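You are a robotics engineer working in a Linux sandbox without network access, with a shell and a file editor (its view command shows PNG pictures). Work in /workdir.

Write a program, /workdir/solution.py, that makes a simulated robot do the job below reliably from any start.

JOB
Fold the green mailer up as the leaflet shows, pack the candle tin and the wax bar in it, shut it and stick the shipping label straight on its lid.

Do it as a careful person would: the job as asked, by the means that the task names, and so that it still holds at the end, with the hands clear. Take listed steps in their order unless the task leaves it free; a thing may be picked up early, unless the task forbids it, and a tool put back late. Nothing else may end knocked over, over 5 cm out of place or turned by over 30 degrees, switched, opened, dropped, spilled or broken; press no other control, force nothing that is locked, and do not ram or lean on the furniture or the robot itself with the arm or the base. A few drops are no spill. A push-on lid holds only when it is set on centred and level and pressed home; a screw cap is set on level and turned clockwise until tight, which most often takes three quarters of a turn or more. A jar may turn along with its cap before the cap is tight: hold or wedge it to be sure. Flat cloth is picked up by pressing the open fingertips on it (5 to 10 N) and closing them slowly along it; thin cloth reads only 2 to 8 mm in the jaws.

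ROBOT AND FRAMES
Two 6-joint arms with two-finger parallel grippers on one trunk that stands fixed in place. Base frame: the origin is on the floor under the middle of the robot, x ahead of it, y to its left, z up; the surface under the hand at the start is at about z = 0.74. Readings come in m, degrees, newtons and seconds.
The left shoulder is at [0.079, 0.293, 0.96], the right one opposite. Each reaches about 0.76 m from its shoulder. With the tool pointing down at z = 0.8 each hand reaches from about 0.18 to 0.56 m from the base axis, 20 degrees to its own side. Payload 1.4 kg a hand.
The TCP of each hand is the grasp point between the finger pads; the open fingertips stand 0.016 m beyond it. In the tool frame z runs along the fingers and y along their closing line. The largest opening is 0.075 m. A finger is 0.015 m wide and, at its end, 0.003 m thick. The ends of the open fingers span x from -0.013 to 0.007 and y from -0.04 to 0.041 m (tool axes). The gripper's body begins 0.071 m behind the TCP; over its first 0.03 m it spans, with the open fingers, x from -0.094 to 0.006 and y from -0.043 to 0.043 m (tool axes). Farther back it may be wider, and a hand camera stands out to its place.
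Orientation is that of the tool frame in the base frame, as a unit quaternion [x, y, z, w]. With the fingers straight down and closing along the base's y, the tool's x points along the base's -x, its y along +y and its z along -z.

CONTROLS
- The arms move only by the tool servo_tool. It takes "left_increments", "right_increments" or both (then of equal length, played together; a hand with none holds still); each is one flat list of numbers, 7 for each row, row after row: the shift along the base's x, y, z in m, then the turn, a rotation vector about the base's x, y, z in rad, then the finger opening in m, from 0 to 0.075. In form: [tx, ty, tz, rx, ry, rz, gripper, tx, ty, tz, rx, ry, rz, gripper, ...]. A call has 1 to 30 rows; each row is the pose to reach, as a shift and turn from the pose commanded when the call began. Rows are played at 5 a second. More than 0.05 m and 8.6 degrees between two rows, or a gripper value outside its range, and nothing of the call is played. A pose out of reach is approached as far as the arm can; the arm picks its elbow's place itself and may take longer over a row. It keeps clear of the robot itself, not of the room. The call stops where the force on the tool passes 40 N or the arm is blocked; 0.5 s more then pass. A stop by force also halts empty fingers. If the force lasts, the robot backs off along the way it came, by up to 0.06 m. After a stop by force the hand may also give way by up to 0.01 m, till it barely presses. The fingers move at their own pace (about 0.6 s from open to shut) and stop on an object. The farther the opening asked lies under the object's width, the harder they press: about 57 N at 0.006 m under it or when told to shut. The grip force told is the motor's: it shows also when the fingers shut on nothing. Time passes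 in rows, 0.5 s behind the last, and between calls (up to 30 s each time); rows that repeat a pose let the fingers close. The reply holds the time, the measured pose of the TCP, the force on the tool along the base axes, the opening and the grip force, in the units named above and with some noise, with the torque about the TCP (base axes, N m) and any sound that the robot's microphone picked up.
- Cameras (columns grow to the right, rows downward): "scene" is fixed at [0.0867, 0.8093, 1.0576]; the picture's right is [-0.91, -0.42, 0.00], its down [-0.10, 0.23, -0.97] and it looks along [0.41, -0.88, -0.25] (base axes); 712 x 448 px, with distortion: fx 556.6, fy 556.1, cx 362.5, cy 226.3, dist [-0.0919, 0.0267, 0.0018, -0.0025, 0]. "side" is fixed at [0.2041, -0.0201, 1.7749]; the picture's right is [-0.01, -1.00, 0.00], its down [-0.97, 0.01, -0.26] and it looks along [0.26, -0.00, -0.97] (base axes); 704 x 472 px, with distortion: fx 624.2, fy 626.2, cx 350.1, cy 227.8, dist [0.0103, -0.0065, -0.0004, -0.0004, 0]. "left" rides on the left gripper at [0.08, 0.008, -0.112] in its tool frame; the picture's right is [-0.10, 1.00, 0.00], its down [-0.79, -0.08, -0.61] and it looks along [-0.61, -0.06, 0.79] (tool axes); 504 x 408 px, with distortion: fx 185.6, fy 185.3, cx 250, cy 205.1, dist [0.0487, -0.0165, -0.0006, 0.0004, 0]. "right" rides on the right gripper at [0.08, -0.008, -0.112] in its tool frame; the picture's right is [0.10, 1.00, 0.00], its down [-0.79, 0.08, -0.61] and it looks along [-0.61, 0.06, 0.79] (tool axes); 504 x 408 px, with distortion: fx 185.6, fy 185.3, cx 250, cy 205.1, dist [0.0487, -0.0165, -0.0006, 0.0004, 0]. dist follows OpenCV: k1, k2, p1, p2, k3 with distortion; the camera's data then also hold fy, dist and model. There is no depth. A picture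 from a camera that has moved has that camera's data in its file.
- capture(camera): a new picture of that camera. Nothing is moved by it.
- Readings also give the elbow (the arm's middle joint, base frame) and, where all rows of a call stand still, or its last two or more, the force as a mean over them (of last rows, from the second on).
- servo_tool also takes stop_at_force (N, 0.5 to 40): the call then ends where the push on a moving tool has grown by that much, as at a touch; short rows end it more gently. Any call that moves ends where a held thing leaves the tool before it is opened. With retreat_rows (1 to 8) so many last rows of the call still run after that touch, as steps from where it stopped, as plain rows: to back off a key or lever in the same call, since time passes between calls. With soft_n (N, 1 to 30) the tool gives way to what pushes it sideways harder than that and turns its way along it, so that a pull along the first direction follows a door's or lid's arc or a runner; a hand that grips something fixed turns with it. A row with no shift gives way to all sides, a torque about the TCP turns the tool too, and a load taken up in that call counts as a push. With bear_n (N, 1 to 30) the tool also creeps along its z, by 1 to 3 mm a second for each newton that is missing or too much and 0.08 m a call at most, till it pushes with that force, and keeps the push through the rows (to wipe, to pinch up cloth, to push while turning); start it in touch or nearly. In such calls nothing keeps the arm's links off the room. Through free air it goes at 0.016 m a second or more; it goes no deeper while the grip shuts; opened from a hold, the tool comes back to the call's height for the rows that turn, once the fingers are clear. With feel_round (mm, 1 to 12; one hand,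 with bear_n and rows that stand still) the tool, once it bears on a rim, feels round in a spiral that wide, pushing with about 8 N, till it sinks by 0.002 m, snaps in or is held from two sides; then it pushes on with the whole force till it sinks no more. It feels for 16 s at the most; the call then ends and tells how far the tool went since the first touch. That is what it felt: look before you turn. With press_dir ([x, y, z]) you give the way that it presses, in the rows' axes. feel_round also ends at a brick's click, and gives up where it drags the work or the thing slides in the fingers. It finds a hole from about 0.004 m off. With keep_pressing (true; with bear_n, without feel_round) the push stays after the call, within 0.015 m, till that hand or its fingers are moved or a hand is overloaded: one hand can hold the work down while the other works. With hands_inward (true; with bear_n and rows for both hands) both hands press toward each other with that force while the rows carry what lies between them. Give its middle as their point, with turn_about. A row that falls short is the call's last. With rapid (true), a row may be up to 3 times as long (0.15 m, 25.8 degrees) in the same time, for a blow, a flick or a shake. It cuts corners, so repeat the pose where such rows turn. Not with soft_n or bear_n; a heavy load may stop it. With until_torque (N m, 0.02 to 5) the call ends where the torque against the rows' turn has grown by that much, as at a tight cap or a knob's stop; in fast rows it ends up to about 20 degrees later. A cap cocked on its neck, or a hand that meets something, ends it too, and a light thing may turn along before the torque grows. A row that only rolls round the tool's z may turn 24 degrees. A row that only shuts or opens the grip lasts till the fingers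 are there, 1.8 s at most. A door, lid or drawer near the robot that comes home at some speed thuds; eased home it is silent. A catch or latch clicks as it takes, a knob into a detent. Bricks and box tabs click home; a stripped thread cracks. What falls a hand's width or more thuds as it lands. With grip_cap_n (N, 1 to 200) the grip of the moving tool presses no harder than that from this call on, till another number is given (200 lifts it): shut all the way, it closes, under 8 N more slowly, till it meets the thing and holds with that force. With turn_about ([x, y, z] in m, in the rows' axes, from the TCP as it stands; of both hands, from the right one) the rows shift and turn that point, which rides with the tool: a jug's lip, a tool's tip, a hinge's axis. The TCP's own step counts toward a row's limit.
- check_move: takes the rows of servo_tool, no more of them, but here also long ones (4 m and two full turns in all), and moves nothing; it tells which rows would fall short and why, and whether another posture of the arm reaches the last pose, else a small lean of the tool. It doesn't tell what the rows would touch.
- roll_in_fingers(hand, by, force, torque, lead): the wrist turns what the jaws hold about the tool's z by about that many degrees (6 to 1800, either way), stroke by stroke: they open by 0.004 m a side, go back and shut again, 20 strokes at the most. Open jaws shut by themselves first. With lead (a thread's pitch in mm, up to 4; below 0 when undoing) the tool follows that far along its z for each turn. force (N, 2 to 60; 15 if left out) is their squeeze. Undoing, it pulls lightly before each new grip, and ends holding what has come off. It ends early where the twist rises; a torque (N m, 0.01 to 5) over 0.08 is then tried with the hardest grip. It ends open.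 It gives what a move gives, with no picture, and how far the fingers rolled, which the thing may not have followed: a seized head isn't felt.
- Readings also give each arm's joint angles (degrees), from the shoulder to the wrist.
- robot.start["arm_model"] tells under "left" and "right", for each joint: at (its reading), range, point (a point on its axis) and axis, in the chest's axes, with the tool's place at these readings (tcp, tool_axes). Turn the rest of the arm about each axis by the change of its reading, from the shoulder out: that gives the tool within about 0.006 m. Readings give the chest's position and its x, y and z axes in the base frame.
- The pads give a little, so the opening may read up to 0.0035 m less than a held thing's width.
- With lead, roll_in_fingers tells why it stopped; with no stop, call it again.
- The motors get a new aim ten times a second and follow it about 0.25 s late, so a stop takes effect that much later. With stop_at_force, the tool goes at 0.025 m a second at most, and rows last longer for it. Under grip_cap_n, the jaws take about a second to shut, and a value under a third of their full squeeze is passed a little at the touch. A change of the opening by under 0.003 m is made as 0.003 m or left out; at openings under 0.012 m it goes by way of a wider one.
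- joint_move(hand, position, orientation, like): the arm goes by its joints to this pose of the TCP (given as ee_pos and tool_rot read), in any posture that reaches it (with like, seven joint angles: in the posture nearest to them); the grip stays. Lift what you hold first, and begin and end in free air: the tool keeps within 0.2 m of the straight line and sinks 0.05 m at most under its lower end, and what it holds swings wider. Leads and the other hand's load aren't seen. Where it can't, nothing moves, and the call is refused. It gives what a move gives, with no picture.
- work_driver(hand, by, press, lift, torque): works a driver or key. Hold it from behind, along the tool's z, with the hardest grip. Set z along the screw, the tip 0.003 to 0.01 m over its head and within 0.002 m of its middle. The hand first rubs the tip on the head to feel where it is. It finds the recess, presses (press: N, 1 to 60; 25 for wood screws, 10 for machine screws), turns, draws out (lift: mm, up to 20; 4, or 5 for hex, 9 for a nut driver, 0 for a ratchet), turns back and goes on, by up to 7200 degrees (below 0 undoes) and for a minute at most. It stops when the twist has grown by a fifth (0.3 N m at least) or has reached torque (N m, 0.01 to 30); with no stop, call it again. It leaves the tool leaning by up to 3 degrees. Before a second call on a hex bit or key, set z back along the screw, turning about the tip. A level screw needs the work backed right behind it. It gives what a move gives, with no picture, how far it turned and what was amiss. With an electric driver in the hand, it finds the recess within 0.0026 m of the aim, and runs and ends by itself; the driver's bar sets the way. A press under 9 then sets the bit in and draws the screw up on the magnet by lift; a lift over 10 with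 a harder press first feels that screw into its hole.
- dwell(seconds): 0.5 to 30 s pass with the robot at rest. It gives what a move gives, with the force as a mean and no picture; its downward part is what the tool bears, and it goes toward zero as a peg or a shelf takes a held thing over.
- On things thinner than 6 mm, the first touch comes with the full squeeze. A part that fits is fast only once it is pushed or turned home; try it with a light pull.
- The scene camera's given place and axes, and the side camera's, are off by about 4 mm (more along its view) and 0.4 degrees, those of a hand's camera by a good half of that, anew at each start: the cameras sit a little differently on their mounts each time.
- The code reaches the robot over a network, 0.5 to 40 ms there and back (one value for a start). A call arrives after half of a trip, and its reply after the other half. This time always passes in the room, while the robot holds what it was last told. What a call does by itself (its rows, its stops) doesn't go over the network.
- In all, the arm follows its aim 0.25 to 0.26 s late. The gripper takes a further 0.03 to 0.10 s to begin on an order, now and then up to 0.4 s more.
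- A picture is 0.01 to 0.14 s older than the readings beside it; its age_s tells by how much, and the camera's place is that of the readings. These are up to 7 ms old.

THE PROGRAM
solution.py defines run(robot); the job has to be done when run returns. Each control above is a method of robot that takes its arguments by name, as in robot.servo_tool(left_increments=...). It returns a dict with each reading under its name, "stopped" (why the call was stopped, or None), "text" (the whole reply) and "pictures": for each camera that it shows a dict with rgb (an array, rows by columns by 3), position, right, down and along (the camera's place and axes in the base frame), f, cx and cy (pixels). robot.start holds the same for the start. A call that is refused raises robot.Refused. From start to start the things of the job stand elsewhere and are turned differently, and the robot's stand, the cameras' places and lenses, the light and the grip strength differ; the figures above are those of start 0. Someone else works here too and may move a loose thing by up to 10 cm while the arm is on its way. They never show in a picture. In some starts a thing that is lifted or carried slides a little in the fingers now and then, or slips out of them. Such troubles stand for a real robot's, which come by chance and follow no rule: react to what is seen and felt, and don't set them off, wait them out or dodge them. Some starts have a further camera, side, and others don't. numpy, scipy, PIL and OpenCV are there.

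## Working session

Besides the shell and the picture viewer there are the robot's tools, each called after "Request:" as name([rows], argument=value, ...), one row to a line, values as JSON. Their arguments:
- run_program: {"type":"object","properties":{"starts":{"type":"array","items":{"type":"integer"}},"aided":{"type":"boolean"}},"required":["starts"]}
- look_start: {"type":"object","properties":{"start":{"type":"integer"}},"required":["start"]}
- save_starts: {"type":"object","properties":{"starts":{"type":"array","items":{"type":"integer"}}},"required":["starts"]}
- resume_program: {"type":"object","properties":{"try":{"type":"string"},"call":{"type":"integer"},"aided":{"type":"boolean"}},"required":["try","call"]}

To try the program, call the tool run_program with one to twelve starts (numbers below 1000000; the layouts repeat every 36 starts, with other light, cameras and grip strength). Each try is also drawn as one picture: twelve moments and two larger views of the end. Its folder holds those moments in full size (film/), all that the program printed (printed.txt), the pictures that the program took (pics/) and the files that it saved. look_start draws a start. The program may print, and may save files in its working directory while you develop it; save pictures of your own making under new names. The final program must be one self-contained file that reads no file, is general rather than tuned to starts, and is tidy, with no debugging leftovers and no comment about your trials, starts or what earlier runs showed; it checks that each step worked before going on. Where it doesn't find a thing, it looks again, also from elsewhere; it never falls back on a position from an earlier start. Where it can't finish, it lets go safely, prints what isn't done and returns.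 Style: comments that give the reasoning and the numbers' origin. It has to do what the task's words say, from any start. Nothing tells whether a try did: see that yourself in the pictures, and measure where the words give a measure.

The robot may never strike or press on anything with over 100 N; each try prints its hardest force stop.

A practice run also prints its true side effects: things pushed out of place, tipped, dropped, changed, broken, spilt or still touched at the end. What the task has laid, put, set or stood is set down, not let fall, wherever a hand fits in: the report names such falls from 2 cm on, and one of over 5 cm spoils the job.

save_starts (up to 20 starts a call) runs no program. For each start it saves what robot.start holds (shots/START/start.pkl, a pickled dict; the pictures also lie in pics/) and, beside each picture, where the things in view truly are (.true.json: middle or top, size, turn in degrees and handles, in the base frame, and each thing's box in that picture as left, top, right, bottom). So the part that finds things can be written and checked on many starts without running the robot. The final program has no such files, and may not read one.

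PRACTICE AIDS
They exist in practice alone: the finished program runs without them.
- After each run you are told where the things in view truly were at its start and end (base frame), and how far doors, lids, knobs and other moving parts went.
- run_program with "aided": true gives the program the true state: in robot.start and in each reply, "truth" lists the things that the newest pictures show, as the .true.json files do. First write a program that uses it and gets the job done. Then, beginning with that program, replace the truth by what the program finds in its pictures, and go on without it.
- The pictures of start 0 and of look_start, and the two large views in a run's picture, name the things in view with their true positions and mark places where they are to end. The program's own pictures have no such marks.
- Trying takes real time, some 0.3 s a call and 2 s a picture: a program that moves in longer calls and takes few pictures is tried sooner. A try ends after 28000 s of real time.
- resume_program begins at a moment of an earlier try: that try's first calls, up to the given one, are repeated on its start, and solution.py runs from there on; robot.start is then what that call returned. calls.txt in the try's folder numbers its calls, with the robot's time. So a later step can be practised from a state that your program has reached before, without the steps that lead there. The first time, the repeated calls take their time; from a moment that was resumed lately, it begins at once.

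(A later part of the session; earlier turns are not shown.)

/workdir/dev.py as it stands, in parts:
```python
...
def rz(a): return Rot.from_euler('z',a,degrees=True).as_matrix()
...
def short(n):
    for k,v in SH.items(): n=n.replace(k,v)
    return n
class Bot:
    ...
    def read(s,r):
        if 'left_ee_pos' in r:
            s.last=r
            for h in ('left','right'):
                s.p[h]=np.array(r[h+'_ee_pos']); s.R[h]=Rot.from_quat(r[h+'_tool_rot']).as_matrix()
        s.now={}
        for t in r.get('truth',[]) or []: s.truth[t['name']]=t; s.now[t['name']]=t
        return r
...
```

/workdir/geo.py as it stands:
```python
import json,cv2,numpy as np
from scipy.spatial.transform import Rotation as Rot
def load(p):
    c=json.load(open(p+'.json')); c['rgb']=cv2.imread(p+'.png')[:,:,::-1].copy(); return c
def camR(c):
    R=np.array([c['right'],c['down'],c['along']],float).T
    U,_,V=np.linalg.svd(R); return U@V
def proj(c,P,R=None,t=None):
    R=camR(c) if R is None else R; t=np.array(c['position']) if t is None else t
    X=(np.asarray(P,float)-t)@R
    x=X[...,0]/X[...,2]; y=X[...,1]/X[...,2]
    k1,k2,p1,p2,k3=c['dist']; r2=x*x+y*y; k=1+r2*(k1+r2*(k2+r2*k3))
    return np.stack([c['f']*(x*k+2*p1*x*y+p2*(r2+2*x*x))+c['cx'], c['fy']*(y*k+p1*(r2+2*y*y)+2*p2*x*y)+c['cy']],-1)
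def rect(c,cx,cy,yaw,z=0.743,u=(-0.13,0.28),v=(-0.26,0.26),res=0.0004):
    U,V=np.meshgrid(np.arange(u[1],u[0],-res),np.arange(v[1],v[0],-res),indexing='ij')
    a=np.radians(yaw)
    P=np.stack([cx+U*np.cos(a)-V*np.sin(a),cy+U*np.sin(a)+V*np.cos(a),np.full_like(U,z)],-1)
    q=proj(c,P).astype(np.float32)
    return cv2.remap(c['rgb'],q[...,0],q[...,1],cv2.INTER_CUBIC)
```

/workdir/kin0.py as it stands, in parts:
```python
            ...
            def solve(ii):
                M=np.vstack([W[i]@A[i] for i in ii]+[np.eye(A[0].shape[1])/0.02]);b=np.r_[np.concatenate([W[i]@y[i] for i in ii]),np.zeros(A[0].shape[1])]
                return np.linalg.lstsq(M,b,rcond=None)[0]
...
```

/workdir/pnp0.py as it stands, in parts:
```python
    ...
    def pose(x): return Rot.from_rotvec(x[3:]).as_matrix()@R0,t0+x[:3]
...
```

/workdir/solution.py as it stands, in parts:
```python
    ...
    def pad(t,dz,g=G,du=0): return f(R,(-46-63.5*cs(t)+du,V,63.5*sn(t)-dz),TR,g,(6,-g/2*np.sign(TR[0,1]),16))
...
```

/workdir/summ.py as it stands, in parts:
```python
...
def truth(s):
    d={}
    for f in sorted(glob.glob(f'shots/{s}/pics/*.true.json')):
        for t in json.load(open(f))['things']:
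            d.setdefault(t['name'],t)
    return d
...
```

```bash
cd /workdir && cat summ.py | head -30; python3 -c "
import summ,numpy as np
from dev import *
T=summ.truth(20)
m=T['green mailer']; print(m); Y=rz(m['yaw']+90); o=np.array(m['centre'])
for n,t in T.items():
    if 'now' in t:
        print(short(n),{k:(np.round((np.array(v)-o)@Y*1000,1).tolist() if k in('centre','handles','top','point') else v) for k,v in t.items() if k not in('name','box')})
    else: print(t)
" | cut -c1-330; cat kin0.py | head -60
```

```text
import json,glob,pickle,sys
import numpy as np
def truth(s):
    d={}
    for f in sorted(glob.glob(f'shots/{s}/pics/*.true.json')):
        for t in json.load(open(f))['things']:
            d.setdefault(t['name'],t)
    return d
if __name__=='__main__':
  for s in map(int,sys.argv[1:]):
    d=truth(s)
    st=pickle.load(open(f'shots/{s}/start.pkl','rb'))
    print(s, list(st['pictures'].keys()), st['left_ee_pos'], st['right_ee_pos'], np.round(st['pictures']['scene']['position'],2))
    for k in ['green mailer','candle tin','wax bar','shipping label']:
        t=d.get(k)
        if t: print('   ',k,t['centre'],t['size'],t['yaw'])
{'name': 'green mailer', 'centre': [0.415, 0.004, 0.741], 'size': [0.186, 0.093, 0.003], 'yaw': -95.0, 'tilt': 0, 'foot_top_z': [0.74, 0.743], 'box': [115, 156, 210, 199]}
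{'name': 'green mailer', 'centre': [0.415, 0.004, 0.741], 'size': [0.186, 0.093, 0.003], 'yaw': -95.0, 'tilt': 0, 'foot_top_z': [0.74, 0.743], 'box': [115, 156, 210, 199]}
{'name': 'candle tin', 'centre': [0.532, 0.243, 0.75], 'size': [0.054, 0.054, 0.02], 'yaw': -123.0, 'tilt': 0, 'foot_top_z': [0.74, 0.76], 'box': [265, 200, 288, 221]}
{'name': 'green mailer inside', 'top': [0.419, 0.003, 0.743], 'size': [0.142, 0.066], 'yaw': -95.0}
{'name': 'wax bar', 'centre': [0.627, 0.405, 0.749], 'size': [0.076, 0.04, 0.018], 'yaw': 169.0, 'tilt': 0, 'foot_top_z': [0.74, 0.758]}
{'name': 'shipping label', 'centre': [0.454, -0.318, 0.815], 'size': [0.056, 0.078, 0.0], 'yaw': -105.0, 'tilt': 0, 'foot_top_z': [0.815, 0.816], 'box': [0, 213, 46, 242]}
Rfe {'centre': [-76.6, -111.1, 0.0], 'handles': [[-72.4, -124.8, 0.0]], 'moves': 'turns', 'axis': [-1.0, 0.08, 0.0], 'pivot': [0.329, -0.079, 0.741], 'now': -0.0, 'shut_open': [90.0, 0.0]}
Rout {'centre': [-0.1, -125.5, 0.0], 'moves': 'turns', 'axis': [-1.0, 0.08, 0.0], 'pivot': [0.407, -0.089, 0.741], 'now': -0.0, 'shut_open': [90.0, 0.0]}
Rtop {'centre': [-0.0, -160.6, 0.0], 'moves': 'turns', 'axis': [-1.0, 0.08, 0.0], 'pivot': [0.402, -0.152, 0.741], 'now': -0.0, 'shut_open': [90.0, 0.0]}
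Rin {'centre': [1.0, -194.7, 0.0], 'handles': [[1.0, -217.7, 0.0]], 'moves': 'turns', 'axis': [-1.0, 0.08, 0.0], 'pivot': [0.401, -0.159, 0.741], 'now': -0.0, 'shut_open': [90.0, 0.0]}
F {'centre': [-78.2, -0.8, 0.0], 'moves': 'turns', 'axis': [0.08, 1.0, 0.0], 'pivot': [0.368, 0.007, 0.741], 'now': -0.0, 'shut_open': [90.0, 0.0]}
Lfe {'centre': [-76.9, 109.7, 0.0], 'handles': [[-73.1, 124.1, 0.0]], 'moves': 'turns', 'axis': [1.0, -0.08, 0.0], 'pivot': [0.344, 0.1, 0.741], 'now': -0.0, 'shut_open': [90.0, 0.0]}
Lin {'centre': [-0.9, 193.7, 0.0], 'handles': [[-0.9, 216.7, 0.0]], 'moves': 'turns', 'axis': [1.0, -0.08, 0.0], 'pivot': [0.428, 0.166, 0.741], 'now': -0.0, 'shut_open': [90.0, 0.0]}
Ltop {'centre': [-0.9, 159.5, 0.0], 'moves': 'turns', 'axis': [1.0, -0.08, 0.0], 'pivot': [0.428, 0.159, 0.741], 'now': -0.0, 'shut_open': [90.0, 0.0]}
Rbe {'centre': [76.9, -110.7, 0.0], 'handles': [[73.2, -125.1, 0.0]], 'moves': 'turns', 'axis': [-1.0, 0.08, 0.0], 'pivot': [0.486, -0.093, 0.741], 'now': 0.0, 'shut_open': [90.0, 0.0]}
Lout {'centre': [-0.8, 124.4, 0.0], 'moves': 'turns', 'axis': [1.0, -0.08, 0.0], 'pivot': [0.422, 0.096, 0.741], 'now': -0.0, 'shut_open': [90.0, 0.0]}
B {'centre': [78.3, -0.2, 0.0], 'moves': 'turns', 'axis': [-0.08, -1.0, 0.0], 'pivot': [0.461, 0.0, 0.741], 'now': -0.0, 'shut_open': [90.0, 0.0]}
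import numpy as np,pickle,sys
from geo import *
np.set_printoptions(precision=2,suppress=True,linewidth=170)
IDX=[0,1,3,4,5,6]
def fk(m,q):
    R=np.eye(3);t=np.zeros(3);ax=[];pt=[]
    for j in IDX:
        a=R@np.array(m['axis'][j]);a/=np.linalg.norm(a);p=R@np.array(m['point'][j])+t
        ax.append(a);pt.append(p+[0,0,0.96])
        D=Rot.from_rotvec(a*np.radians(q[j]-m['at'][j])).as_matrix()
        R=D@R;t=D@(t-p)+p
    return R@np.array(m['tcp'])+t+[0,0,0.96],R@np.array(m['tool_axes']).T,np.array(ax),np.array(pt)
if __name__=='__main__':
  for run in sys.argv[1:]:
    am,out=pickle.load(open(f'runs/{run}/fit.pkl','rb'))
    for h in('left','right'):
        D=[o for o in out if o[0]==h]
        for model in ('off','off+grav','off+grav+back','off+grav+back+cyc'):
            A=[];y=[];W=[];T=[];qp=None;E=[]
            for _,c,l,R,t,C,n,e in D:
                q=np.array(l[h+'_joint angles']);p,Rt,ax,pt=fk(am[h],q)
                E.append(p-l[h+'_ee_pos'])
                t0=np.array(c['position'])
                J=np.vstack([np.cross(ax,t0-pt).T,ax.T])
                com=p+Rt@[-0.04,0,-0.12]
                tau=np.einsum('ij,ij->i',ax,np.cross(com-pt,[0,0,-1]))
                sg=np.sign(q-(qp if qp is not None else q))[IDX];qp=q
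                cols=[J,np.kron(np.eye(2),Rt)*np.r_[[0.1]*3,[0.2]*3],np.r_[np.eye(3),np.zeros((3,3))]*0.03]
                if 'grav' in model: cols+=[J*tau*5,J*np.sign(tau)*0.5]
                if 'back' in model: cols.append(J*sg*0.5)
                if 'cyc' in model: cols+=[J*np.sin(np.radians(q[IDX])),J*np.cos(np.radians(q[IDX]))]
                A.append(np.hstack(cols));y.append(np.r_[t-t0,Rot.from_matrix(R@camR(c).T).as_rotvec()])
                W.append(np.linalg.inv(np.linalg.cholesky(C+np.diag([3e-4]*3+[1e-3]*3)**2)))
                d=p-t0;T.append(np.c_[np.eye(3),-np.cross(np.eye(3),d)*-1*-1*-1].copy());T[-1][:,3:]=np.cross(np.eye(3),d).T
            def solve(ii):
                M=np.vstack([W[i]@A[i] for i in ii]+[np.eye(A[0].shape[1])/0.02]);b=np.r_[np.concatenate([W[i]@y[i] for i in ii]),np.zeros(A[0].shape[1])]
                return np.linalg.lstsq(M,b,rcond=None)[0]
            N=len(A);x=solve(range(N))
            r=np.array([(lambda e:np.r_[T[i]@e*1000,np.degrees(e[3:])])(y[i]-A[i]@solve([k for k in range(N) if k!=i])) for i in range(N)])
            print(run,h,model,'LOO rms',np.sqrt((r**2).mean(0)))
            if model=='off+grav+back': print(np.degrees(x[:6]),x[6:9]*100,np.degrees(x[9:12])*.2,'\n grav',np.degrees(x[15:21])*5,'sg',np.degrees(x[21:27])*.5,'back',np.degrees(x[27:33])*.5)
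        print('fk err',np.abs(E).max(0)*1000)
```

```bash
cd /workdir && ls runs | tr '\n' ' '; ls runs/035*/pics runs/035*/ | tr '\n' ' '; cat runs/035*/pics/*right.json | head -c 900; ls pics v | head -30; python3 -c "
import pickle
s=pickle.load(open('shots/3/start.pkl','rb')); print(s.keys()); print(s['arm_model']['left'])"
```

```text
003_start0 004_start0 005_start0 005_start2 006_start0 007_start0 008_start0 009_start0 010_start0 011_start0 012_start0 013_start0 014_start20 015_start20 016_start20 017_start20 018_start20 019_start20 020_start20 021_start20 022_start20 023_start0 024_start0 025_start0 026_start0 027_start0 028_start0 029_start0 030_start0 031_start3 032_start0 033_start0 034_start0 035_start26 runs/035_start26/: calls.txt film film.png log.txt moves.pkl pics printed.txt solution.py  runs/035_start26/pics: 000_left.json 000_left.png 000_right.json 000_right.png 000_scene.json 000_scene.png 000_side.json 000_side.png 003_left.json 003_left.png 005_right.json 005_right.png 008_side.json 008_side.png 015_side.json 015_side.png 018_left.json 018_left.png 020_right.json 020_right.png 033_side.json 033_side.png {"position": [0.1877, -0.0662, 1.093], "right": [-0.1061, 0.9944, -0.0014], "down": [0.7789, 0.084, 0.6214], "along": [0.6181, 0.0648, -0.7834], "f": 185.6, "cx": 250.0, "cy": 205.1, "fy": 185.3, "dist": [0.0487, -0.0165, -0.0006, 0.0004, 0], "model": "radial", "age_s": 0.029}{"position": [0.2656, -0.1789, 0.8994], "right": [-0.6052, 0.7851, 0.1313], "down": [0.6297, 0.3713, 0.6823], "along": [0.487, 0.4956, -0.7192], "f": 185.6, "cx": 250.0, "cy": 205.1, "fy": 185.3, "dist": [0.0487, -0.0165, -0.0006, 0.0004, 0], "model": "radial", "age_s": 0.041}{"position": [0.2495, -0.1374, 0.8654], "right": [-0.9845, -0.0829, -0.1542], "down": [-0.1744, 0.5366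, 0.8256], "along": [0.0143, 0.8397, -0.5428], "f": 185.6, "cx": 250.0, "cy": 205.1, "fy": 185.3, "dist": [0.0487, -0.0165, -0.0006, 0.0004, 0], "model": "radial", "age_s": 0.041}pics:

v:
a.png
b.png
m1.png
m2.png
dict_keys(['stopped', 'text', 'time', 'left_ee_pos', 'left_tool_rot', 'left_force', 'left_torque', 'left_finger_gap', 'left_grip_force', 'left_joint angles', 'left_elbow', 'right_ee_pos', 'right_tool_rot', 'right_force', 'right_torque', 'right_finger_gap', 'right_grip_force', 'right_joint angles', 'right_elbow', 'chest position', 'chest axes', 'pictures', 'arm_model'])
{'at': [-47.69, 23.09, 0.0, 82.14, 74.4, 90.36, -47.13], 'range': [[-148.0, 173.0], [-88.0, 118.0], [0.0, 0.0], [2.0, 175.0], [-88.0, 88.0], [2.0, 178.0], [-118.0, 118.0]], 'point': [[0.06, 0.3, -0.0409], [0.0735, 0.3148, 0.0], [0.0735, 0.3148, 0.0], [0.1432, 0.3913, 0.2429], [0.3129, 0.5778, 0.2364], [0.3398, 0.6074, 0.1627], [0.3132, 0.5785, 0.1271]], 'axis': [[0.0, 0.0, -1.0], [-0.7395, 0.6731, 0.0], [0.0, 0.0, 0.0], [-0.7395, 0.6731, 0.0], [-0.7395, 0.6731, 0.0], [0.6731, 0.7395, 0.0065], [0.0003, -0.009, 1.0]], 'slides': [False, False, False, False, False, False, False], 'tcp': [0.2692, 0.5793, -0.0039], 'tool_axes': [[-1.0, -0.0099, 0.0002], [-0.0099, 0.9999, 0.009], [-0.0003, 0.009, -1.0]]}
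```

```bash
cd /workdir && cat mont.py; python3 -c "
import pickle,numpy as np
for s in range(0,36,5):
    st=pickle.load(open(f'shots/{s}/start.pkl','rb')); print(s,st['chest position'],st['chest axes'][0],st['arm_model']['left']['point'][0],list(st['pictures']),np.round(st['pictures']['scene']['position'],2))
"; python3 mont.py v/a.png 4 400 $(for s in 1 4 7 9 12 13 17 22 25 28 31 35; do ls shots/$s/pics/000_scene.png; done)
```

```text
import sys,cv2,numpy as np
def mont(files,out,cols=3,w=560):
    ims=[]
    for f in files:
        im=cv2.imread(f) if isinstance(f,str) else f
        if im is None: continue
        h=int(im.shape[0]*w/im.shape[1]); im=cv2.resize(im,(w,h),interpolation=cv2.INTER_AREA if w<im.shape[1] else cv2.INTER_CUBIC)
        if isinstance(f,str): cv2.putText(im,f[-26:],(4,14),0,0.45,(0,255,255),1)
        ims.append(im)
    H=max(i.shape[0] for i in ims)
    ims=[np.pad(i,((0,H-i.shape[0]),(0,0),(0,0))) for i in ims]
    while len(ims)%cols: ims.append(np.zeros_like(ims[0]))
    cv2.imwrite(out,np.vstack([np.hstack(ims[i:i+cols]) for i in range(0,len(ims),cols)]))
if __name__=='__main__':
    mont(sys.argv[4:],sys.argv[1],int(sys.argv[2]),int(sys.argv[3]))
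0 [-0.0, -0.0001, 0.9599] [1.0, 0.0004, 0.0] [0.06, 0.3, -0.0409] ['scene', 'right', 'left', 'side'] [0.09 0.81 1.06]
5 [-0.0, 0.0, 0.9601] [1.0, 0.0, 0.0] [0.06, 0.3, -0.0409] ['scene', 'right', 'left', 'side'] [-0.07  1.27  1.23]
10 [0.0, -0.0001, 0.9598] [1.0, 0.0004, 0.0] [0.06, 0.3, -0.0409] ['scene', 'right', 'left', 'side'] [ 0.14 -0.72  1.17]
15 [0.0002, 0.0001, 0.96] [1.0, 0.0, 0.0] [0.06, 0.3, -0.0409] ['scene', 'right', 'left', 'side'] [ 0.02 -0.83  1.22]
20 [-0.0001, -0.0001, 0.9599] [1.0, 0.0, 0.0] [0.06, 0.3, -0.0409] ['scene', 'right', 'left', 'side'] [ 0.17 -0.75  1.17]
25 [-0.0, -0.0001, 0.9601] [1.0, 0.0, 0.0] [0.06, 0.3, -0.0409] ['scene', 'right', 'left', 'side'] [ 0.28 -0.86  1.07]
30 [0.0001, 0.0001, 0.96] [1.0, 0.0, 0.0] [0.06, 0.3, -0.0409] ['scene', 'right', 'left', 'side'] [ 0.26 -0.7   1.21]
35 [0.0, -0.0001, 0.9599] [1.0, 0.0, 0.0] [0.06, 0.3, -0.0409] ['scene', 'right', 'left', 'side'] [ 0.43 -0.9   1.09]
```

View /workdir/v/a.png

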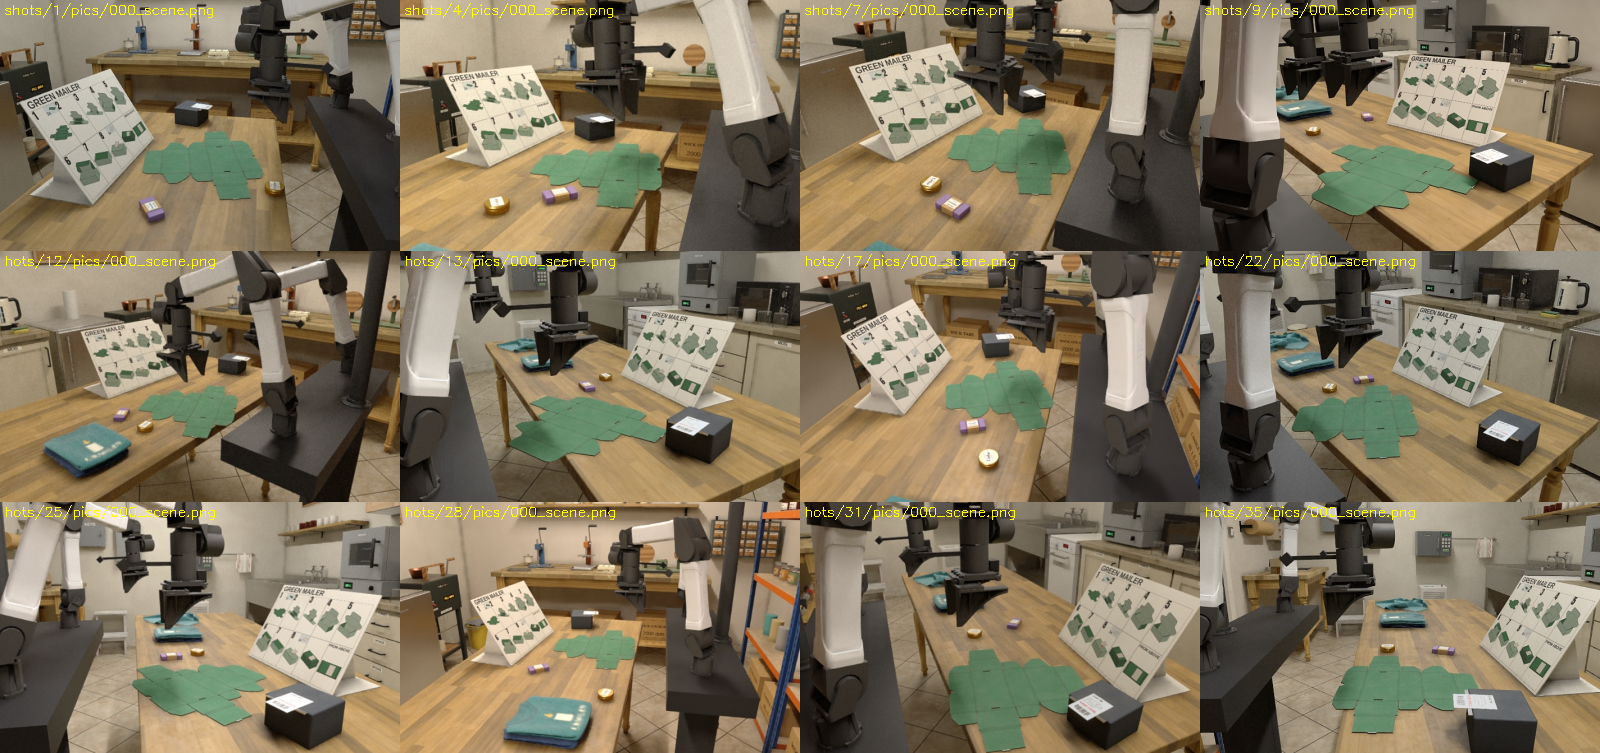

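```bash
cd /workdir && mkdir -p src && cat > src/a_model.py <<'EOF'
"""Fold the green mailer, pack it, shut it and label it.

Lengths are in mm and angles in degrees, except at the robot's interface.  The box frame has
its origin under the middle of the floor panel, u towards the lid, v to the left, z up.
"""
import cv2
import numpy as np
from scipy.ndimage import map_coordinates
from scipy.spatial.transform import Rotation

L, R = "left", "right"
SIGN = {L: 1, R: -1}
OTHER = {L: R, R: L}
X, Y, Z = np.eye(3)
TABLE = 740.0


class Trouble(Exception):
    """A step did not work and could not be put right."""


def vec(*a):
    return np.array(a, float)


def unit(a):
    return a / np.linalg.norm(a, axis=-1, keepdims=True)


def sin(a):
    return np.sin(np.radians(a))


def cos(a):
    return np.cos(np.radians(a))


def rot(v):
    """Matrix of a rotation vector in degrees."""
    return cv2.Rodrigues(np.radians(v))[0]


def rotvec(m):
    return np.degrees(Rotation.from_matrix(m).as_rotvec())


# ------------------------------------------------------------------------------ the blank

def blank_panels():
    """(name, parent, point on the crease, direction away from it, outline) of each panel.

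    The outlines were measured in rectified hand-camera pictures of the flat blank.
    """
    def whole(half):
        return half + [(u, -v) for u, v in half[::-1]]

    panels = [
        ("floor", None, (0, 0), (1, 0), whole([(46.5, 93), (-46.5, 93)])),
        ("front", "floor", (-46.5, 0), (-1, 0),
         whole([(-46.5, 90), (-109.5, 90), (-109.5, 11), (-101, 7), (-98.5, 0.1)])),
        ("back", "floor", (46.5, 0), (1, 0), whole([(109.5, 90), (46.5, 90)])),
        ("lid", "back", (109.5, 0), (1, 0), whole([(199, 82.5), (109.5, 82.5)])),
        ("tuck", "lid", (199, 0), (1, 0),
         whole([(255, 57), (253.5, 64.7), (249, 71), (242.7, 75.5), (235, 77), (199, 77)])),
    ]
    ear = [(106, 90), (106, 108), (91, 132), (52, 132), (50, 128), (50, 90)]
    wing = [(191, 82.5), (173, 136), (148, 136), (136, 127), (125, 115), (116, 100), (111, 82.5)]
    for side, s in SIGN.items():
        for name, parent, v0, outline in (
                ("front ear", "front", 90, [(-u, v) for u, v in ear[::-1]]),
                ("back ear", "back", 90, ear),
                ("wing", "lid", 82.5, wing),
                ("outer", "floor", 93, [(48, 93), (48, 156), (-48, 156), (-48, 93)]),
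                ("top", side + " outer", 156, [(44, 156), (44, 163), (-44, 163), (-44, 156)]),
                ("inner", side + " top", 163, [(44, 163), (41.5, 224), (-41.5, 224), (-44, 163)])):
            panels.append((f"{side} {name}", parent, (0, s * v0), (0, s),
                           [(u, s * v) for u, v in outline[::s]]))
    return panels


PANELS = blank_panels()
PANEL = {p[0]: k for k, p in enumerate(PANELS)}
HALF_CARD = 1.5
CHART_ZERO = 260


def blank_chart():
    """The flat blank as a picture of panel numbers, a pixel a mm, -1 where there is no card."""
    chart = np.full((2 * CHART_ZERO, 2 * CHART_ZERO), -1, np.int16)
    for k, panel in enumerate(PANELS):
        corners = np.round((np.array(panel[4])[:, ::-1] + CHART_ZERO) * 16).astype(np.int32)
        cv2.fillPoly(chart, [corners], k, shift=4)
    return chart


def blank_rim(spacing=4.0):
    """Points along the panels' borders: panel number, place and outward direction."""
    rim = []
    for k, panel in enumerate(PANELS):
        corners = np.c_[panel[4], np.zeros(len(panel[4]))]
        for a, b in zip(corners, np.roll(corners, -1, 0)):
            n = int(np.linalg.norm(b - a) / spacing)
            rim += [(k, a + (b - a) * (i + 1) / (n + 1), np.cross(unit(b - a), Z))
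                    for i in range(n if n > 1 else 0)]
    return [np.array(column) for column in zip(*rim)]


CHART = blank_chart()
RIM_PANEL, RIM, RIM_OUT = blank_rim()


def panel_poses(box, creases):
    """Rotation and shift that take each panel from the flat blank into the base frame."""
    turn = rot(box[5] * Z) @ rot(vec(box[3], box[4], 0))
    turns, shifts = [turn], [box[:3] + HALF_CARD * turn[:, 2]]
    for (_, parent, point, (du, dv), _), angle in zip(PANELS[1:], creases):
        k, point = PANEL[parent], vec(*point, 0)
        turns.append(turns[k] @ rot(angle * vec(dv, -du, 0)))
        shifts.append(shifts[k] + (turns[k] - turns[-1]) @ point)
    return np.array(turns), np.array(shifts)


def meets_card(eye, rays, poses):
    """Which of these lines of sight meet the card."""
    hit = np.zeros(len(rays), bool)
    for k, (turn, shift) in enumerate(zip(*poses)):
        start, way = (eye - shift) @ turn, rays @ turn
        for face in (-HALF_CARD, HALF_CARD):
            far = (face - start[2]) / (way[:, 2] + 1e-12)
            uv = start[:2] + far[:, None] * way[:, :2] + CHART_ZERO + 0.5
            uv = np.clip(uv, 0, 2 * CHART_ZERO - 1).astype(int)
            hit |= (far > 0) & (CHART[uv[:, 0], uv[:, 1]] == k)
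    return hit


# ------------------------------------------------------------------------------ the arms

TIP = vec(0, 0, 16)


def joint_axes(hand, place, turn):
    """Axes of the six joints and a point on each, with the tool at this pose.

    The link lengths are those of the robot's arm model; the elbow is always up.
    """
    shoulder = vec(60, 300 * SIGN[hand], 960)
    wrist = place + turn @ vec(-44, 0, -166.6)
    out = unit((wrist - shoulder) * vec(1, 1, 0))
    across = np.cross(Z, out)
    down = unit(turn[:, 2] - (turn[:, 2] @ across) * across)
    upper, lower = shoulder + 20 * out, wrist - 74 * down
    span = np.linalg.norm(lower - upper)
    bend = np.arccos(np.clip((264 ** 2 + span ** 2 - 252.2 ** 2) / (2 * 264 * span), -1, 1))
    elbow = upper + 264 * rot(-np.degrees(bend) * across) @ unit(lower - upper)
    axes = [Z, across, across, across, np.cross(down, across), turn[:, 2]]
    return np.array(axes), np.array([shoulder, upper, elbow, lower, wrist, wrist])


def bent(axes, points, errors):
    """Rotation and shift of the hand when the joints are off by these errors."""
    turn, shift = np.eye(3), np.zeros(3)
    for axis, point, error in list(zip(axes, points, errors))[::-1]:
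        step = rot(axis * error)
        turn, shift = step @ turn, step @ (shift - point) + point
    return turn, shift
EOF
cat > src/b_see.py <<'EOF'


# ------------------------------------------------------------------------------ seeing

class Picture:
    """An undistorted picture with its camera, and which of its pixels are card or background."""

    def __init__(self, camera, data):
        self.camera = camera
        self.focal = vec(data["f"], data.get("fy", data["f"]))
        self.centre = vec(data["cx"], data["cy"])
        lens = np.vstack([np.c_[np.diag(self.focal), self.centre], Z])
        self.rgb = cv2.undistort(np.ascontiguousarray(data["rgb"]), lens,
                                 vec(*data.get("dist", [0] * 5)))
        axes = np.array([data["right"], data["down"], data["along"]], float).T
        self.read = Rotation.from_matrix(axes).as_matrix(), 1000 * vec(*data["position"])
        self.turn, self.eye = self.read
        smooth = cv2.GaussianBlur(self.rgb.astype(np.float32), (0, 0), 0.6)
        self.bright = smooth.mean(-1)
        # The card scores about +0.3 and the table -0.25; the black hands could hide either.
        self.green = (smooth[..., 1] - smooth[..., 0]) / (self.bright + 10)
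        self.card = self.green > 0.13
        self.bare = (self.green < -0.15) | ((self.green < 0.02) & (self.bright > 90))
        self.bare &= self.bright > 22

    def project(self, points, pose=None):
        turn, eye = pose or (self.turn, self.eye)
        local = (points - eye) @ turn
        return local[..., :2] / np.maximum(local[..., 2:], 1e-3) * self.focal + self.centre

    def rays(self, pixels):
        flat = (pixels - self.centre) / self.focal
        return np.concatenate([flat, np.ones_like(flat[..., :1])], -1) @ self.turn.T

    def on_plane(self, pixels, height):
        rays = self.rays(pixels)
        return self.eye + rays * (height - self.eye[2]) / rays[..., 2:]

    @staticmethod
    def sample(image, pixels):
        return map_coordinates(image.astype(np.float32), [pixels[..., 1], pixels[..., 0]], order=1)


class Belief:
    """Kalman filter over the arms' errors, the cameras' errors and the pose and creases of the box.

    The tool lies up to 12 mm and 6 degrees from where it is read.  Most of that is a constant
    offset of each joint; the rest ("play") changes with the posture.  Both are learnt by
    fitting the outline of the card, which is known to a fraction of a mm, in every picture.
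    """
    OFFSET = vec(0.8, 0.8, 1.2, 2.5, 2.5, 2.5)
    PLAY = vec(0.2, 0.25, 0.3, 0.6, 0.6, 0.6)
    MOUNT = vec(1.3, 1.3, 2, 0.15, 0.15, 0.15)

    def __init__(self):
        spreads = {"box": vec(8, 8, 0.3, 0.2, 0.2, 3), "creases": np.full(len(PANELS) - 1, 0.3),
                   "scene": 2 * self.MOUNT, "side": 2 * self.MOUNT}
        for hand in SIGN:
            spreads.update({hand: self.MOUNT, hand + " offset": self.OFFSET, hand + " play": self.PLAY})
        ends = np.cumsum([len(s) for s in spreads.values()])
        self.at = {name: np.arange(end - len(s), end) for (name, s), end in zip(spreads.items(), ends)}
        self.at.update(zip(list(PANEL)[1:], self.at["creases"]))
        self.at.update(zip(("x", "y", "z", "roll", "pitch", "yaw"), self.at["box"]))
        self.x = np.zeros(ends[-1])
        self.cov = np.diag(np.concatenate(list(spreads.values())) ** 2)
        self.x[self.at["z"]] = TABLE
        self.posture = {hand: np.zeros((6, 3)) for hand in SIGN}

    def __getitem__(self, name):
        return self.x[self.at[name]]

    def spread(self, name):
        return np.sqrt(np.diag(self.cov))[self.at[name]]

    def expect(self, name, value, spread):
        """Forget what was known of these values; this is what they should be now."""
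        at = self.at[name]
        self.x[at] = value
        self.cov[at, :] = self.cov[:, at] = 0
        self.cov[at, at] = np.square(spread)

    def loosen(self, name, spread):
        self.cov[self.at[name], self.at[name]] += np.square(spread)

    def kept(self, hand, axes):
        """Share of the play last seen that still holds in another posture."""
        return 0.9 * np.exp(-np.sum((axes - self.posture[hand]) ** 2))

    def true_pose(self, hand, place, turn):
        axes, points = joint_axes(hand, place, turn)
        errors = self[hand + " offset"] + self.kept(hand, axes) * self[hand + " play"]
        extra, shift = bent(axes, points, errors)
        return extra @ place + shift, extra @ turn

    def read_pose(self, hand, place, turn):
        """What the arm has to read for its tool to be truly at this pose."""
        aim, aim_turn = place, turn
        for _ in range(3):
            got, got_turn = self.true_pose(hand, aim, aim_turn)
            aim_turn = turn @ got_turn.T @ aim_turn
            aim = aim + place - got
        return aim, aim_turn

    def poses(self, x=None):
        x = self.x if x is None else x
        return panel_poses(x[self.at["box"]], x[self.at["creases"]])

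    def camera_pose(self, pic, x):
        turn, eye = pic.read
        mount = x[self.at[pic.camera]]
        turn, eye = turn @ rot(mount[3:]), eye + turn @ mount[:3]
        if pic.camera in SIGN:
            errors = x[self.at[pic.camera + " offset"]] + x[self.at[pic.camera + " play"]]
            extra, shift = bent(*pic.joints, errors)
            turn, eye = extra @ turn, extra @ eye + shift
        return turn, eye

    def take_in(self, pic, place=None, turn=None):
        """Give a new picture its camera's pose; a hand's picture comes with the tool's reading."""
        if pic.camera in SIGN:
            pic.joints = joint_axes(pic.camera, place, turn)
            kept, at = self.kept(pic.camera, pic.joints[0]), self.at[pic.camera + " play"]
            self.x[at] *= kept
            self.cov[at, :] *= kept
            self.cov[:, at] *= kept
            self.loosen(pic.camera + " play", self.PLAY * np.sqrt(1 - kept ** 2))
            self.posture[pic.camera] = pic.joints[0]
        pic.turn, pic.eye = self.camera_pose(pic, self.x)

    def outline(self, pic):
        """Border points that should stand against the background, with their outward normals."""
        turns, shifts = poses = self.poses()
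        turns, shifts = turns[RIM_PANEL], shifts[RIM_PANEL]
        points = np.einsum("nij,nj->ni", turns, RIM) + shifts
        out, up = np.einsum("nij,nj->ni", turns, RIM_OUT), turns[:, :, 2]
        pixels = pic.project(points)
        along = unit(pic.project(points + np.cross(up, out)) - pixels + 1e-9)
        normals = along[:, ::-1] * vec(1, -1)
        normals *= np.sign(np.sum((pic.project(points + out) - pixels) * normals, 1))[:, None]
        # Of the card's two faces, the one that sticks out farther makes the outline.
        face = np.sign(np.sum((pic.project(points + up) - pixels) * normals, 1))[:, None]
        pixels = pic.project(points + face * up * HALF_CARD)
        good = np.all((pixels > 4) & (pixels < vec(*pic.card.shape[::-1]) - 5), 1)
        for beyond in (1.5, 4):
            good[good] = ~meets_card(pic.eye, pic.rays(pixels + beyond * normals)[good], poses)
        return RIM_PANEL[good], (RIM + face * Z * HALF_CARD)[good], normals[good]

    def slopes(self, pic, panels, points, normals):
        """Pixels of these points, and how far they move along their normals with each value."""
        def pixels(x, poses=None, pose=None):
            turns, shifts = poses or self.poses(x)
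            world = np.einsum("nij,nj->ni", turns[panels], points) + shifts[panels]
            return pic.project(world, pose or self.camera_pose(pic, x))

        now, poses = pixels(self.x), self.poses()
        slopes = np.zeros((len(points), len(self.x)))
        for name, at in self.at.items():
            if np.ndim(at) and (name in ("box", "creases") or name.split()[0] == pic.camera):
                for i in at:
                    x = self.x.copy()
                    x[i] += 0.05
                    moved = pixels(x, poses if name.split()[0] == pic.camera else None)
                    slopes[:, i] = np.sum((moved - now) * normals, 1) / 0.05
        return now, slopes

    @staticmethod
    def edges(pic, pixels, normals, reach):
        """Distance along each normal to the nearest step from card to background, or nan."""
        steps = np.arange(-reach.max() - 2, reach.max() + 2.1, 0.5)
        line = pixels[:, None] + steps[:, None] * normals[:, None]
        green, bare = pic.sample(pic.green, line), pic.sample(pic.bare, line) > 0.9
        windows = np.lib.stride_tricks.sliding_window_view(green, 9, axis=1)
        drop = windows[..., 0] - windows[..., -1]
        good = (windows[..., 0] > 0.13) & bare[:, 8:] & (np.abs(steps[4:-4]) <= reach[:, None])
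        score = np.where(good, drop * (1 - 0.3 * np.abs(steps[4:-4]) / reach[:, None]), 0)
        best, rows = score.argmax(1), np.arange(len(pixels))
        window = windows[rows, best]
        share = np.clip((window - window[:, -1:]) / (drop[rows, best, None] + 1e-9), 0, 1)
        return np.where(score.max(1) > 0.12, steps[best] + 0.5 * share.sum(1) - 0.25, np.nan)

    def fit(self, pics):
        """Fit everything to the card's outline in these pictures, coarse to fine.

        Returns the number of outline points that were found where the result has them.
        """
        prior, weight = self.x.copy(), np.linalg.inv(self.cov)
        total, gaps = weight, np.zeros(0)
        for reach in (26, 18, 12, 8, 5, 3, 3):
            rows, gaps = [np.zeros((0, len(prior)))], [[]]
            for pic in pics:
                panels, points, normals = self.outline(pic)
                if len(points):
                    pixels, slopes = self.slopes(pic, panels, points, normals)
                    likely = 3 + 3 * np.sqrt(np.sum(slopes @ self.cov * slopes, 1))
                    found = self.edges(pic, pixels, normals, np.minimum(likely, reach))
                    rows.append(slopes[np.isfinite(found)])
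                    gaps.append(found[np.isfinite(found)])
            rows, gaps, step = np.vstack(rows), np.concatenate(gaps), np.zeros(len(prior))
            for _ in range(4):
                # Neighbours share their errors, so each point counts as good to 1.5 px only.
                trust = 1 / 1.5 ** 2 / (1 + ((gaps - rows @ step) / (reach / 4)) ** 2)
                total = weight + rows.T * trust @ rows
                step = np.linalg.solve(total, rows.T * trust @ gaps + weight @ (prior - self.x))
            self.x += step
            for pic in pics:
                pic.turn, pic.eye = self.camera_pose(pic, self.x)
        self.cov = np.linalg.inv(total)
        return int(np.sum(np.abs(gaps) < 1.5))

    def misfit(self, pics, x=None):
        """Area, in mm squared, where the pictures and this state of the box disagree."""
        poses, area = self.poses(x), 0
        for pic in pics:
            size = np.linalg.norm(self["box"][:3] - pic.eye) / pic.focal[0]
            stride = max(1, round(3.5 / size))
            card, bare = pic.card[::stride, ::stride], pic.bare[::stride, ::stride]
            rays = pic.rays(stride * np.argwhere(card | bare)[:, ::-1])
            near = np.linalg.norm(np.cross(unit(rays), self["box"][:3] - pic.eye), axis=1) < 270
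            wrong = meets_card(pic.eye, rays[near], poses) != card[card | bare][near]
            area += wrong.sum() * (stride * size) ** 2
        return area

    def choose(self, pics, names, options, spread):
        """Take the one of these values that explains the pictures best."""
        def misfit(option):
            x = self.x.copy()
            x[[self.at[name] for name in names]] = option
            return self.misfit(pics, x)

        best = min(options, key=misfit)
        for name, value in zip(names, np.atleast_1d(best)):
            self.expect(name, value, spread)


MAP_CELL = 4.0
MAP_X, MAP_Y = np.arange(-100, 1000, MAP_CELL), np.arange(-700, 800, MAP_CELL)


def from_above(pic, image, height=TABLE):
    """An image of this picture laid on a level plane, on the grid MAP_X by MAP_Y."""
    grid = np.stack(np.meshgrid(MAP_X, MAP_Y, [height], indexing="ij"), -1)[:, :, 0]
    return pic.sample(image, pic.project(grid))


def find_blank(pics):
    """(x, y, yaw) where the flat blank fits the pictures best, and the share of it that was seen."""
    votes = sum(from_above(pic, pic.card * 1.0 - pic.bare) for pic in pics).clip(-1, 1)
    shape = cv2.resize((CHART >= 0).astype(np.float32), None, fx=1 / MAP_CELL, fy=1 / MAP_CELL,
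                       interpolation=cv2.INTER_AREA)
    shape, middle = np.pad(shape, 8), len(shape) / 2 + 7.5
    best = (-1, None)
    for yaw in range(-180, 180, 3):
        turned = cv2.warpAffine(shape, cv2.getRotationMatrix2D((middle, middle), yaw, 1), shape.shape)
        score = cv2.matchTemplate(votes, turned, cv2.TM_CCORR) / shape.sum()
        i, j = np.unravel_index(score.argmax(), score.shape)
        place = vec(MAP_X[i], MAP_Y[j]) + middle * MAP_CELL
        best = max(best, (score[i, j], (*place, yaw)), key=lambda b: b[0])
    return best[1], best[0]
EOF
cat > t_see.py <<'EOF'
import pickle,sys,time,summ
exec(open('src/a_model.py').read()+open('src/b_see.py').read())
np.set_printoptions(precision=1,suppress=True,linewidth=170)
for s in map(int,sys.argv[1:]):
    st=pickle.load(open(f'shots/{s}/start.pkl','rb')); m=summ.truth(s)['green mailer']; t=time.time()
    B=Belief(); pics=[Picture(k,v) for k,v in st['pictures'].items()]
    for p in pics:
        B.take_in(p,*([1000*vec(*st[p.camera+'_ee_pos']),Rotation.from_quat(st[p.camera+'_tool_rot']).as_matrix()] if p.camera in SIGN else []))
    fixed=[p for p in pics if p.camera not in SIGN]
    (x,y,yaw),sc=find_blank(fixed); B.x[B.at['box']]=x,y,TABLE,0,0,yaw
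    tr=vec(m['centre'][0]*1000,m['centre'][1]*1000,m['yaw']+90); e=lambda:(B['box'][[0,1,5]]-tr+180)%360-180
    e0=e(); n=B.fit(fixed); e1=e(); n2=[]
    for p in pics:
        if p.camera in SIGN: n2.append(B.fit([p]))
    print(s,len(fixed),'%.2f'%sc,e0,n,e1,n2,e(),B['left offset'],B['right offset'],[int(B.misfit([p])) for p in pics],'%.1fs'%(time.time()-t))
EOF
python3 t_see.py $(seq 0 2 35) 9 13
```

```text
0 2 0.76 [-2.  1.  1.] 561 [-0.4 -4.6  0. ] [288, 298] [ 1.2 -2.5  0.1] [ 0.1 -0.  -0.7  1.4 -0.6  0.4] [-0.2 -0.7  0.4  0.6 -0.5  2.1] [2127, 5356, 8049, 18493] 1.0s
2 2 0.87 [-4. 10.  0.] 599 [-1.3  8.   0.1] [259, 225] [ 0.8  3.8 -0. ] [ 0.8 -0.8  0.3 -2.6  2.8  5.7] [-0.4  1.  -0.5  1.9 -0.7  2.2] [8094, 10472, 10453, 6555] 1.0s
4 2 0.87 [-3. 10. -1.] 593 [-1.8  6.1  0.5] [317, 302] [-5.   6.3  0.4] [1.4 0.8 0.4 2.8 1.1 4. ] [-1.4 -0.   0.3  1.   4.3  1.5] [1605, 5379, 10429, 9248] 1.0s
6 2 0.93 [-2.  0.  0.] 665 [ 1.  -0.6  0.1] [314, 183] [ 3.3 -2.7 -0. ] [ 1.3 -0.   0.1 -1.5 -2.2 -0.1] [-0.3 -0.2 -0.4  0.8  0.5 -0.8] [6719, 5830, 3231, 2763] 1.2s
8 2 0.92 [-4.  1.  1.] 666 [-3.3  4.7  0.2] [320, 167] [2.6 0.9 0.1] [ 1.1  0.2 -0.4 -0.5 -1.8  0.9] [ 0.9 -0.5  1.1 -2.3 -1.   1.8] [5112, 8886, 3519, 6201] 0.9s
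10 2 0.89 [ 3.  2. -1.] 637 [4.5 1.8 0.2] [295, 204] [ 6.7 -3.1 -0. ] [ 1.8  0.7  0.3 -3.5 -2.5  3.1] [-0.3  0.2 -0.1 -0.4  0.2 -2.4] [6811, 11690, 15253, 4676] 1.0s
12 2 0.90 [-5.  2. -1.] 621 [-2.1 -2.5  0.2] [288, 295] [-3.3 -1.1  0.2] [-0.1  0.3 -0.8  2.5  0.7 -1.9] [ 0.5  0.3  1.  -2.1 -1.5 -3.2] [1628, 26425, 12079, 2221] 1.0s
14 2 0.76 [-1.  4.  1.] 630 [-1.5  3.1  0.7] [305, 306] [-1.1  1.3  0.6] [-0.2 -0.8  0.8 -1.1 -0.1  0.2] [-0.7  0.7 -0.7  2.4  0.1  0.8] [7751, 7790, 9737, 20739] 1.0s
16 2 0.93 [ 0.  2. -1.] 658 [2.  3.2 0.4] [298, 288] [2.6 2.5 0.5] [ 0.2  0.  -0.2  1.   1.6  3.8] [ 0.  -0.5  0.3 -0.4  0.4  4. ] [7093, 14629, 5975, 1237] 0.9s
18 2 0.76 [1. 4. 1.] 590 [0.2 4.2 0.1] [239, 280] [-7.4  4.2  0.4] [ 1.2  1.   0.1  2.9  1.2 -0.5] [-0.4  0.6 -0.   2.1  0.9 -2.8] [8337, 4938, 24054, 25769] 0.9s
20 2 0.78 [-5.  2. -1.] 623 [-3.3  5.8  0.2] [291, 302] [-4.1  2.6  0.2] [ 0.6  0.1  0.2  1.6 -1.6  3.9] [ 0.4  0.2  0.1  0.4  0.2 -0.6] [3834, 7958, 11504, 20303] 1.1s
22 2 0.95 [-4. -3.  0.] 652 [-2.   2.1  0.1] [281, 173] [-4.1  0.3  0.1] [ 0.3 -0.   0.3  0.8 -0.1  2.7] [-0.3  1.  -0.3  1.4  0.7 -1. ] [6563, 10248, 6620, 1545] 1.1s
24 2 0.94 [-4. -4. -1.] 599 [-2.2  1.9  0.1] [310, 221] [-1.3 -0.8  0. ] [ 0.5  0.8  0.   0.5 -1.5  0.8] [ 0.7 -0.1  0.2  0.3 -1.1 -3.7] [4154, 11234, 4633, 1322] 1.0s
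26 2 0.82 [4. 9. 1.] 545 [ 7.6 -1.3  0.3] [323, 259] [-0.5  0.7  0.2] [-0.1  2.3 -0.8  2.1  2.1 -0.5] [-0.4  0.2  0.4  0.4 -0.4  2.9] [2777, 9843, 9519, 11441] 1.1s
28 2 0.91 [ 2. -1.  2.] 684 [ 1.8 -5.2  0.5] [304, 287] [ 5.3 -2.8  0.6] [ 0.4  0.5 -0.3  1.   1.3 -0.1] [-0.  -1.5 -0.1 -0.5  1.   1.5] [1822, 2572, 13825, 4197] 1.2s
30 2 0.80 [-7.  2.  0.] 628 [-5.3  2.4  0.3] [261, 302] [-5.3  0.6  0.3] [ 1.1 -0.1 -0.4  1.6 -2.9  3.7] [-1.   0.   0.7  2.1  1.3  2.1] [8218, 11754, 4952, 18330] 1.1s
32 2 0.83 [ 12. -12.   2.] 614 [ 5.4 -3.   0.2] [296, 267] [ 4.7 -2.5  0.2] [ 0.1 -0.3 -0.3 -0.7  0.2 -1. ] [-0.4  0.3  0.4 -1.6  0.2 -0.1] [1839, 7973, 6791, 6742] 1.1s
34 2 0.90 [-2. -2.  1.] 668 [-1.3  1.6  0. ] [287, 205] [ 0.6 -1.4 -0. ] [ 1.7  0.6 -0.3 -1.1 -3.5  0.2] [-0.4  0.   0.4  1.7 -1.6 -0.9] [10744, 16692, 7477, 4705] 1.1s
9 2 0.76 [ 5. 10.  0.] 611 [3.5 6.4 0.5] [272, 296] [7.2 3.7 0.4] [ 0.3 -0.4  0.  -1.   1.3 -1.6] [ 0.9 -0.2  0.2 -2.4 -0.4  2.9] [5955, 3780, 7959, 27414] 1.1s
13 2 0.95 [ 6. -3. -1.] 651 [4.4 0.2 0.2] [318, 284] [ 5.7 -2.3  0.1] [ 1.1  0.2  0.3 -2.  -1.6  1.4] [-0.4  0.2 -0.1 -0.7  0.4 -0.7] [4491, 10163, 3263, 1558] 1.1s
```

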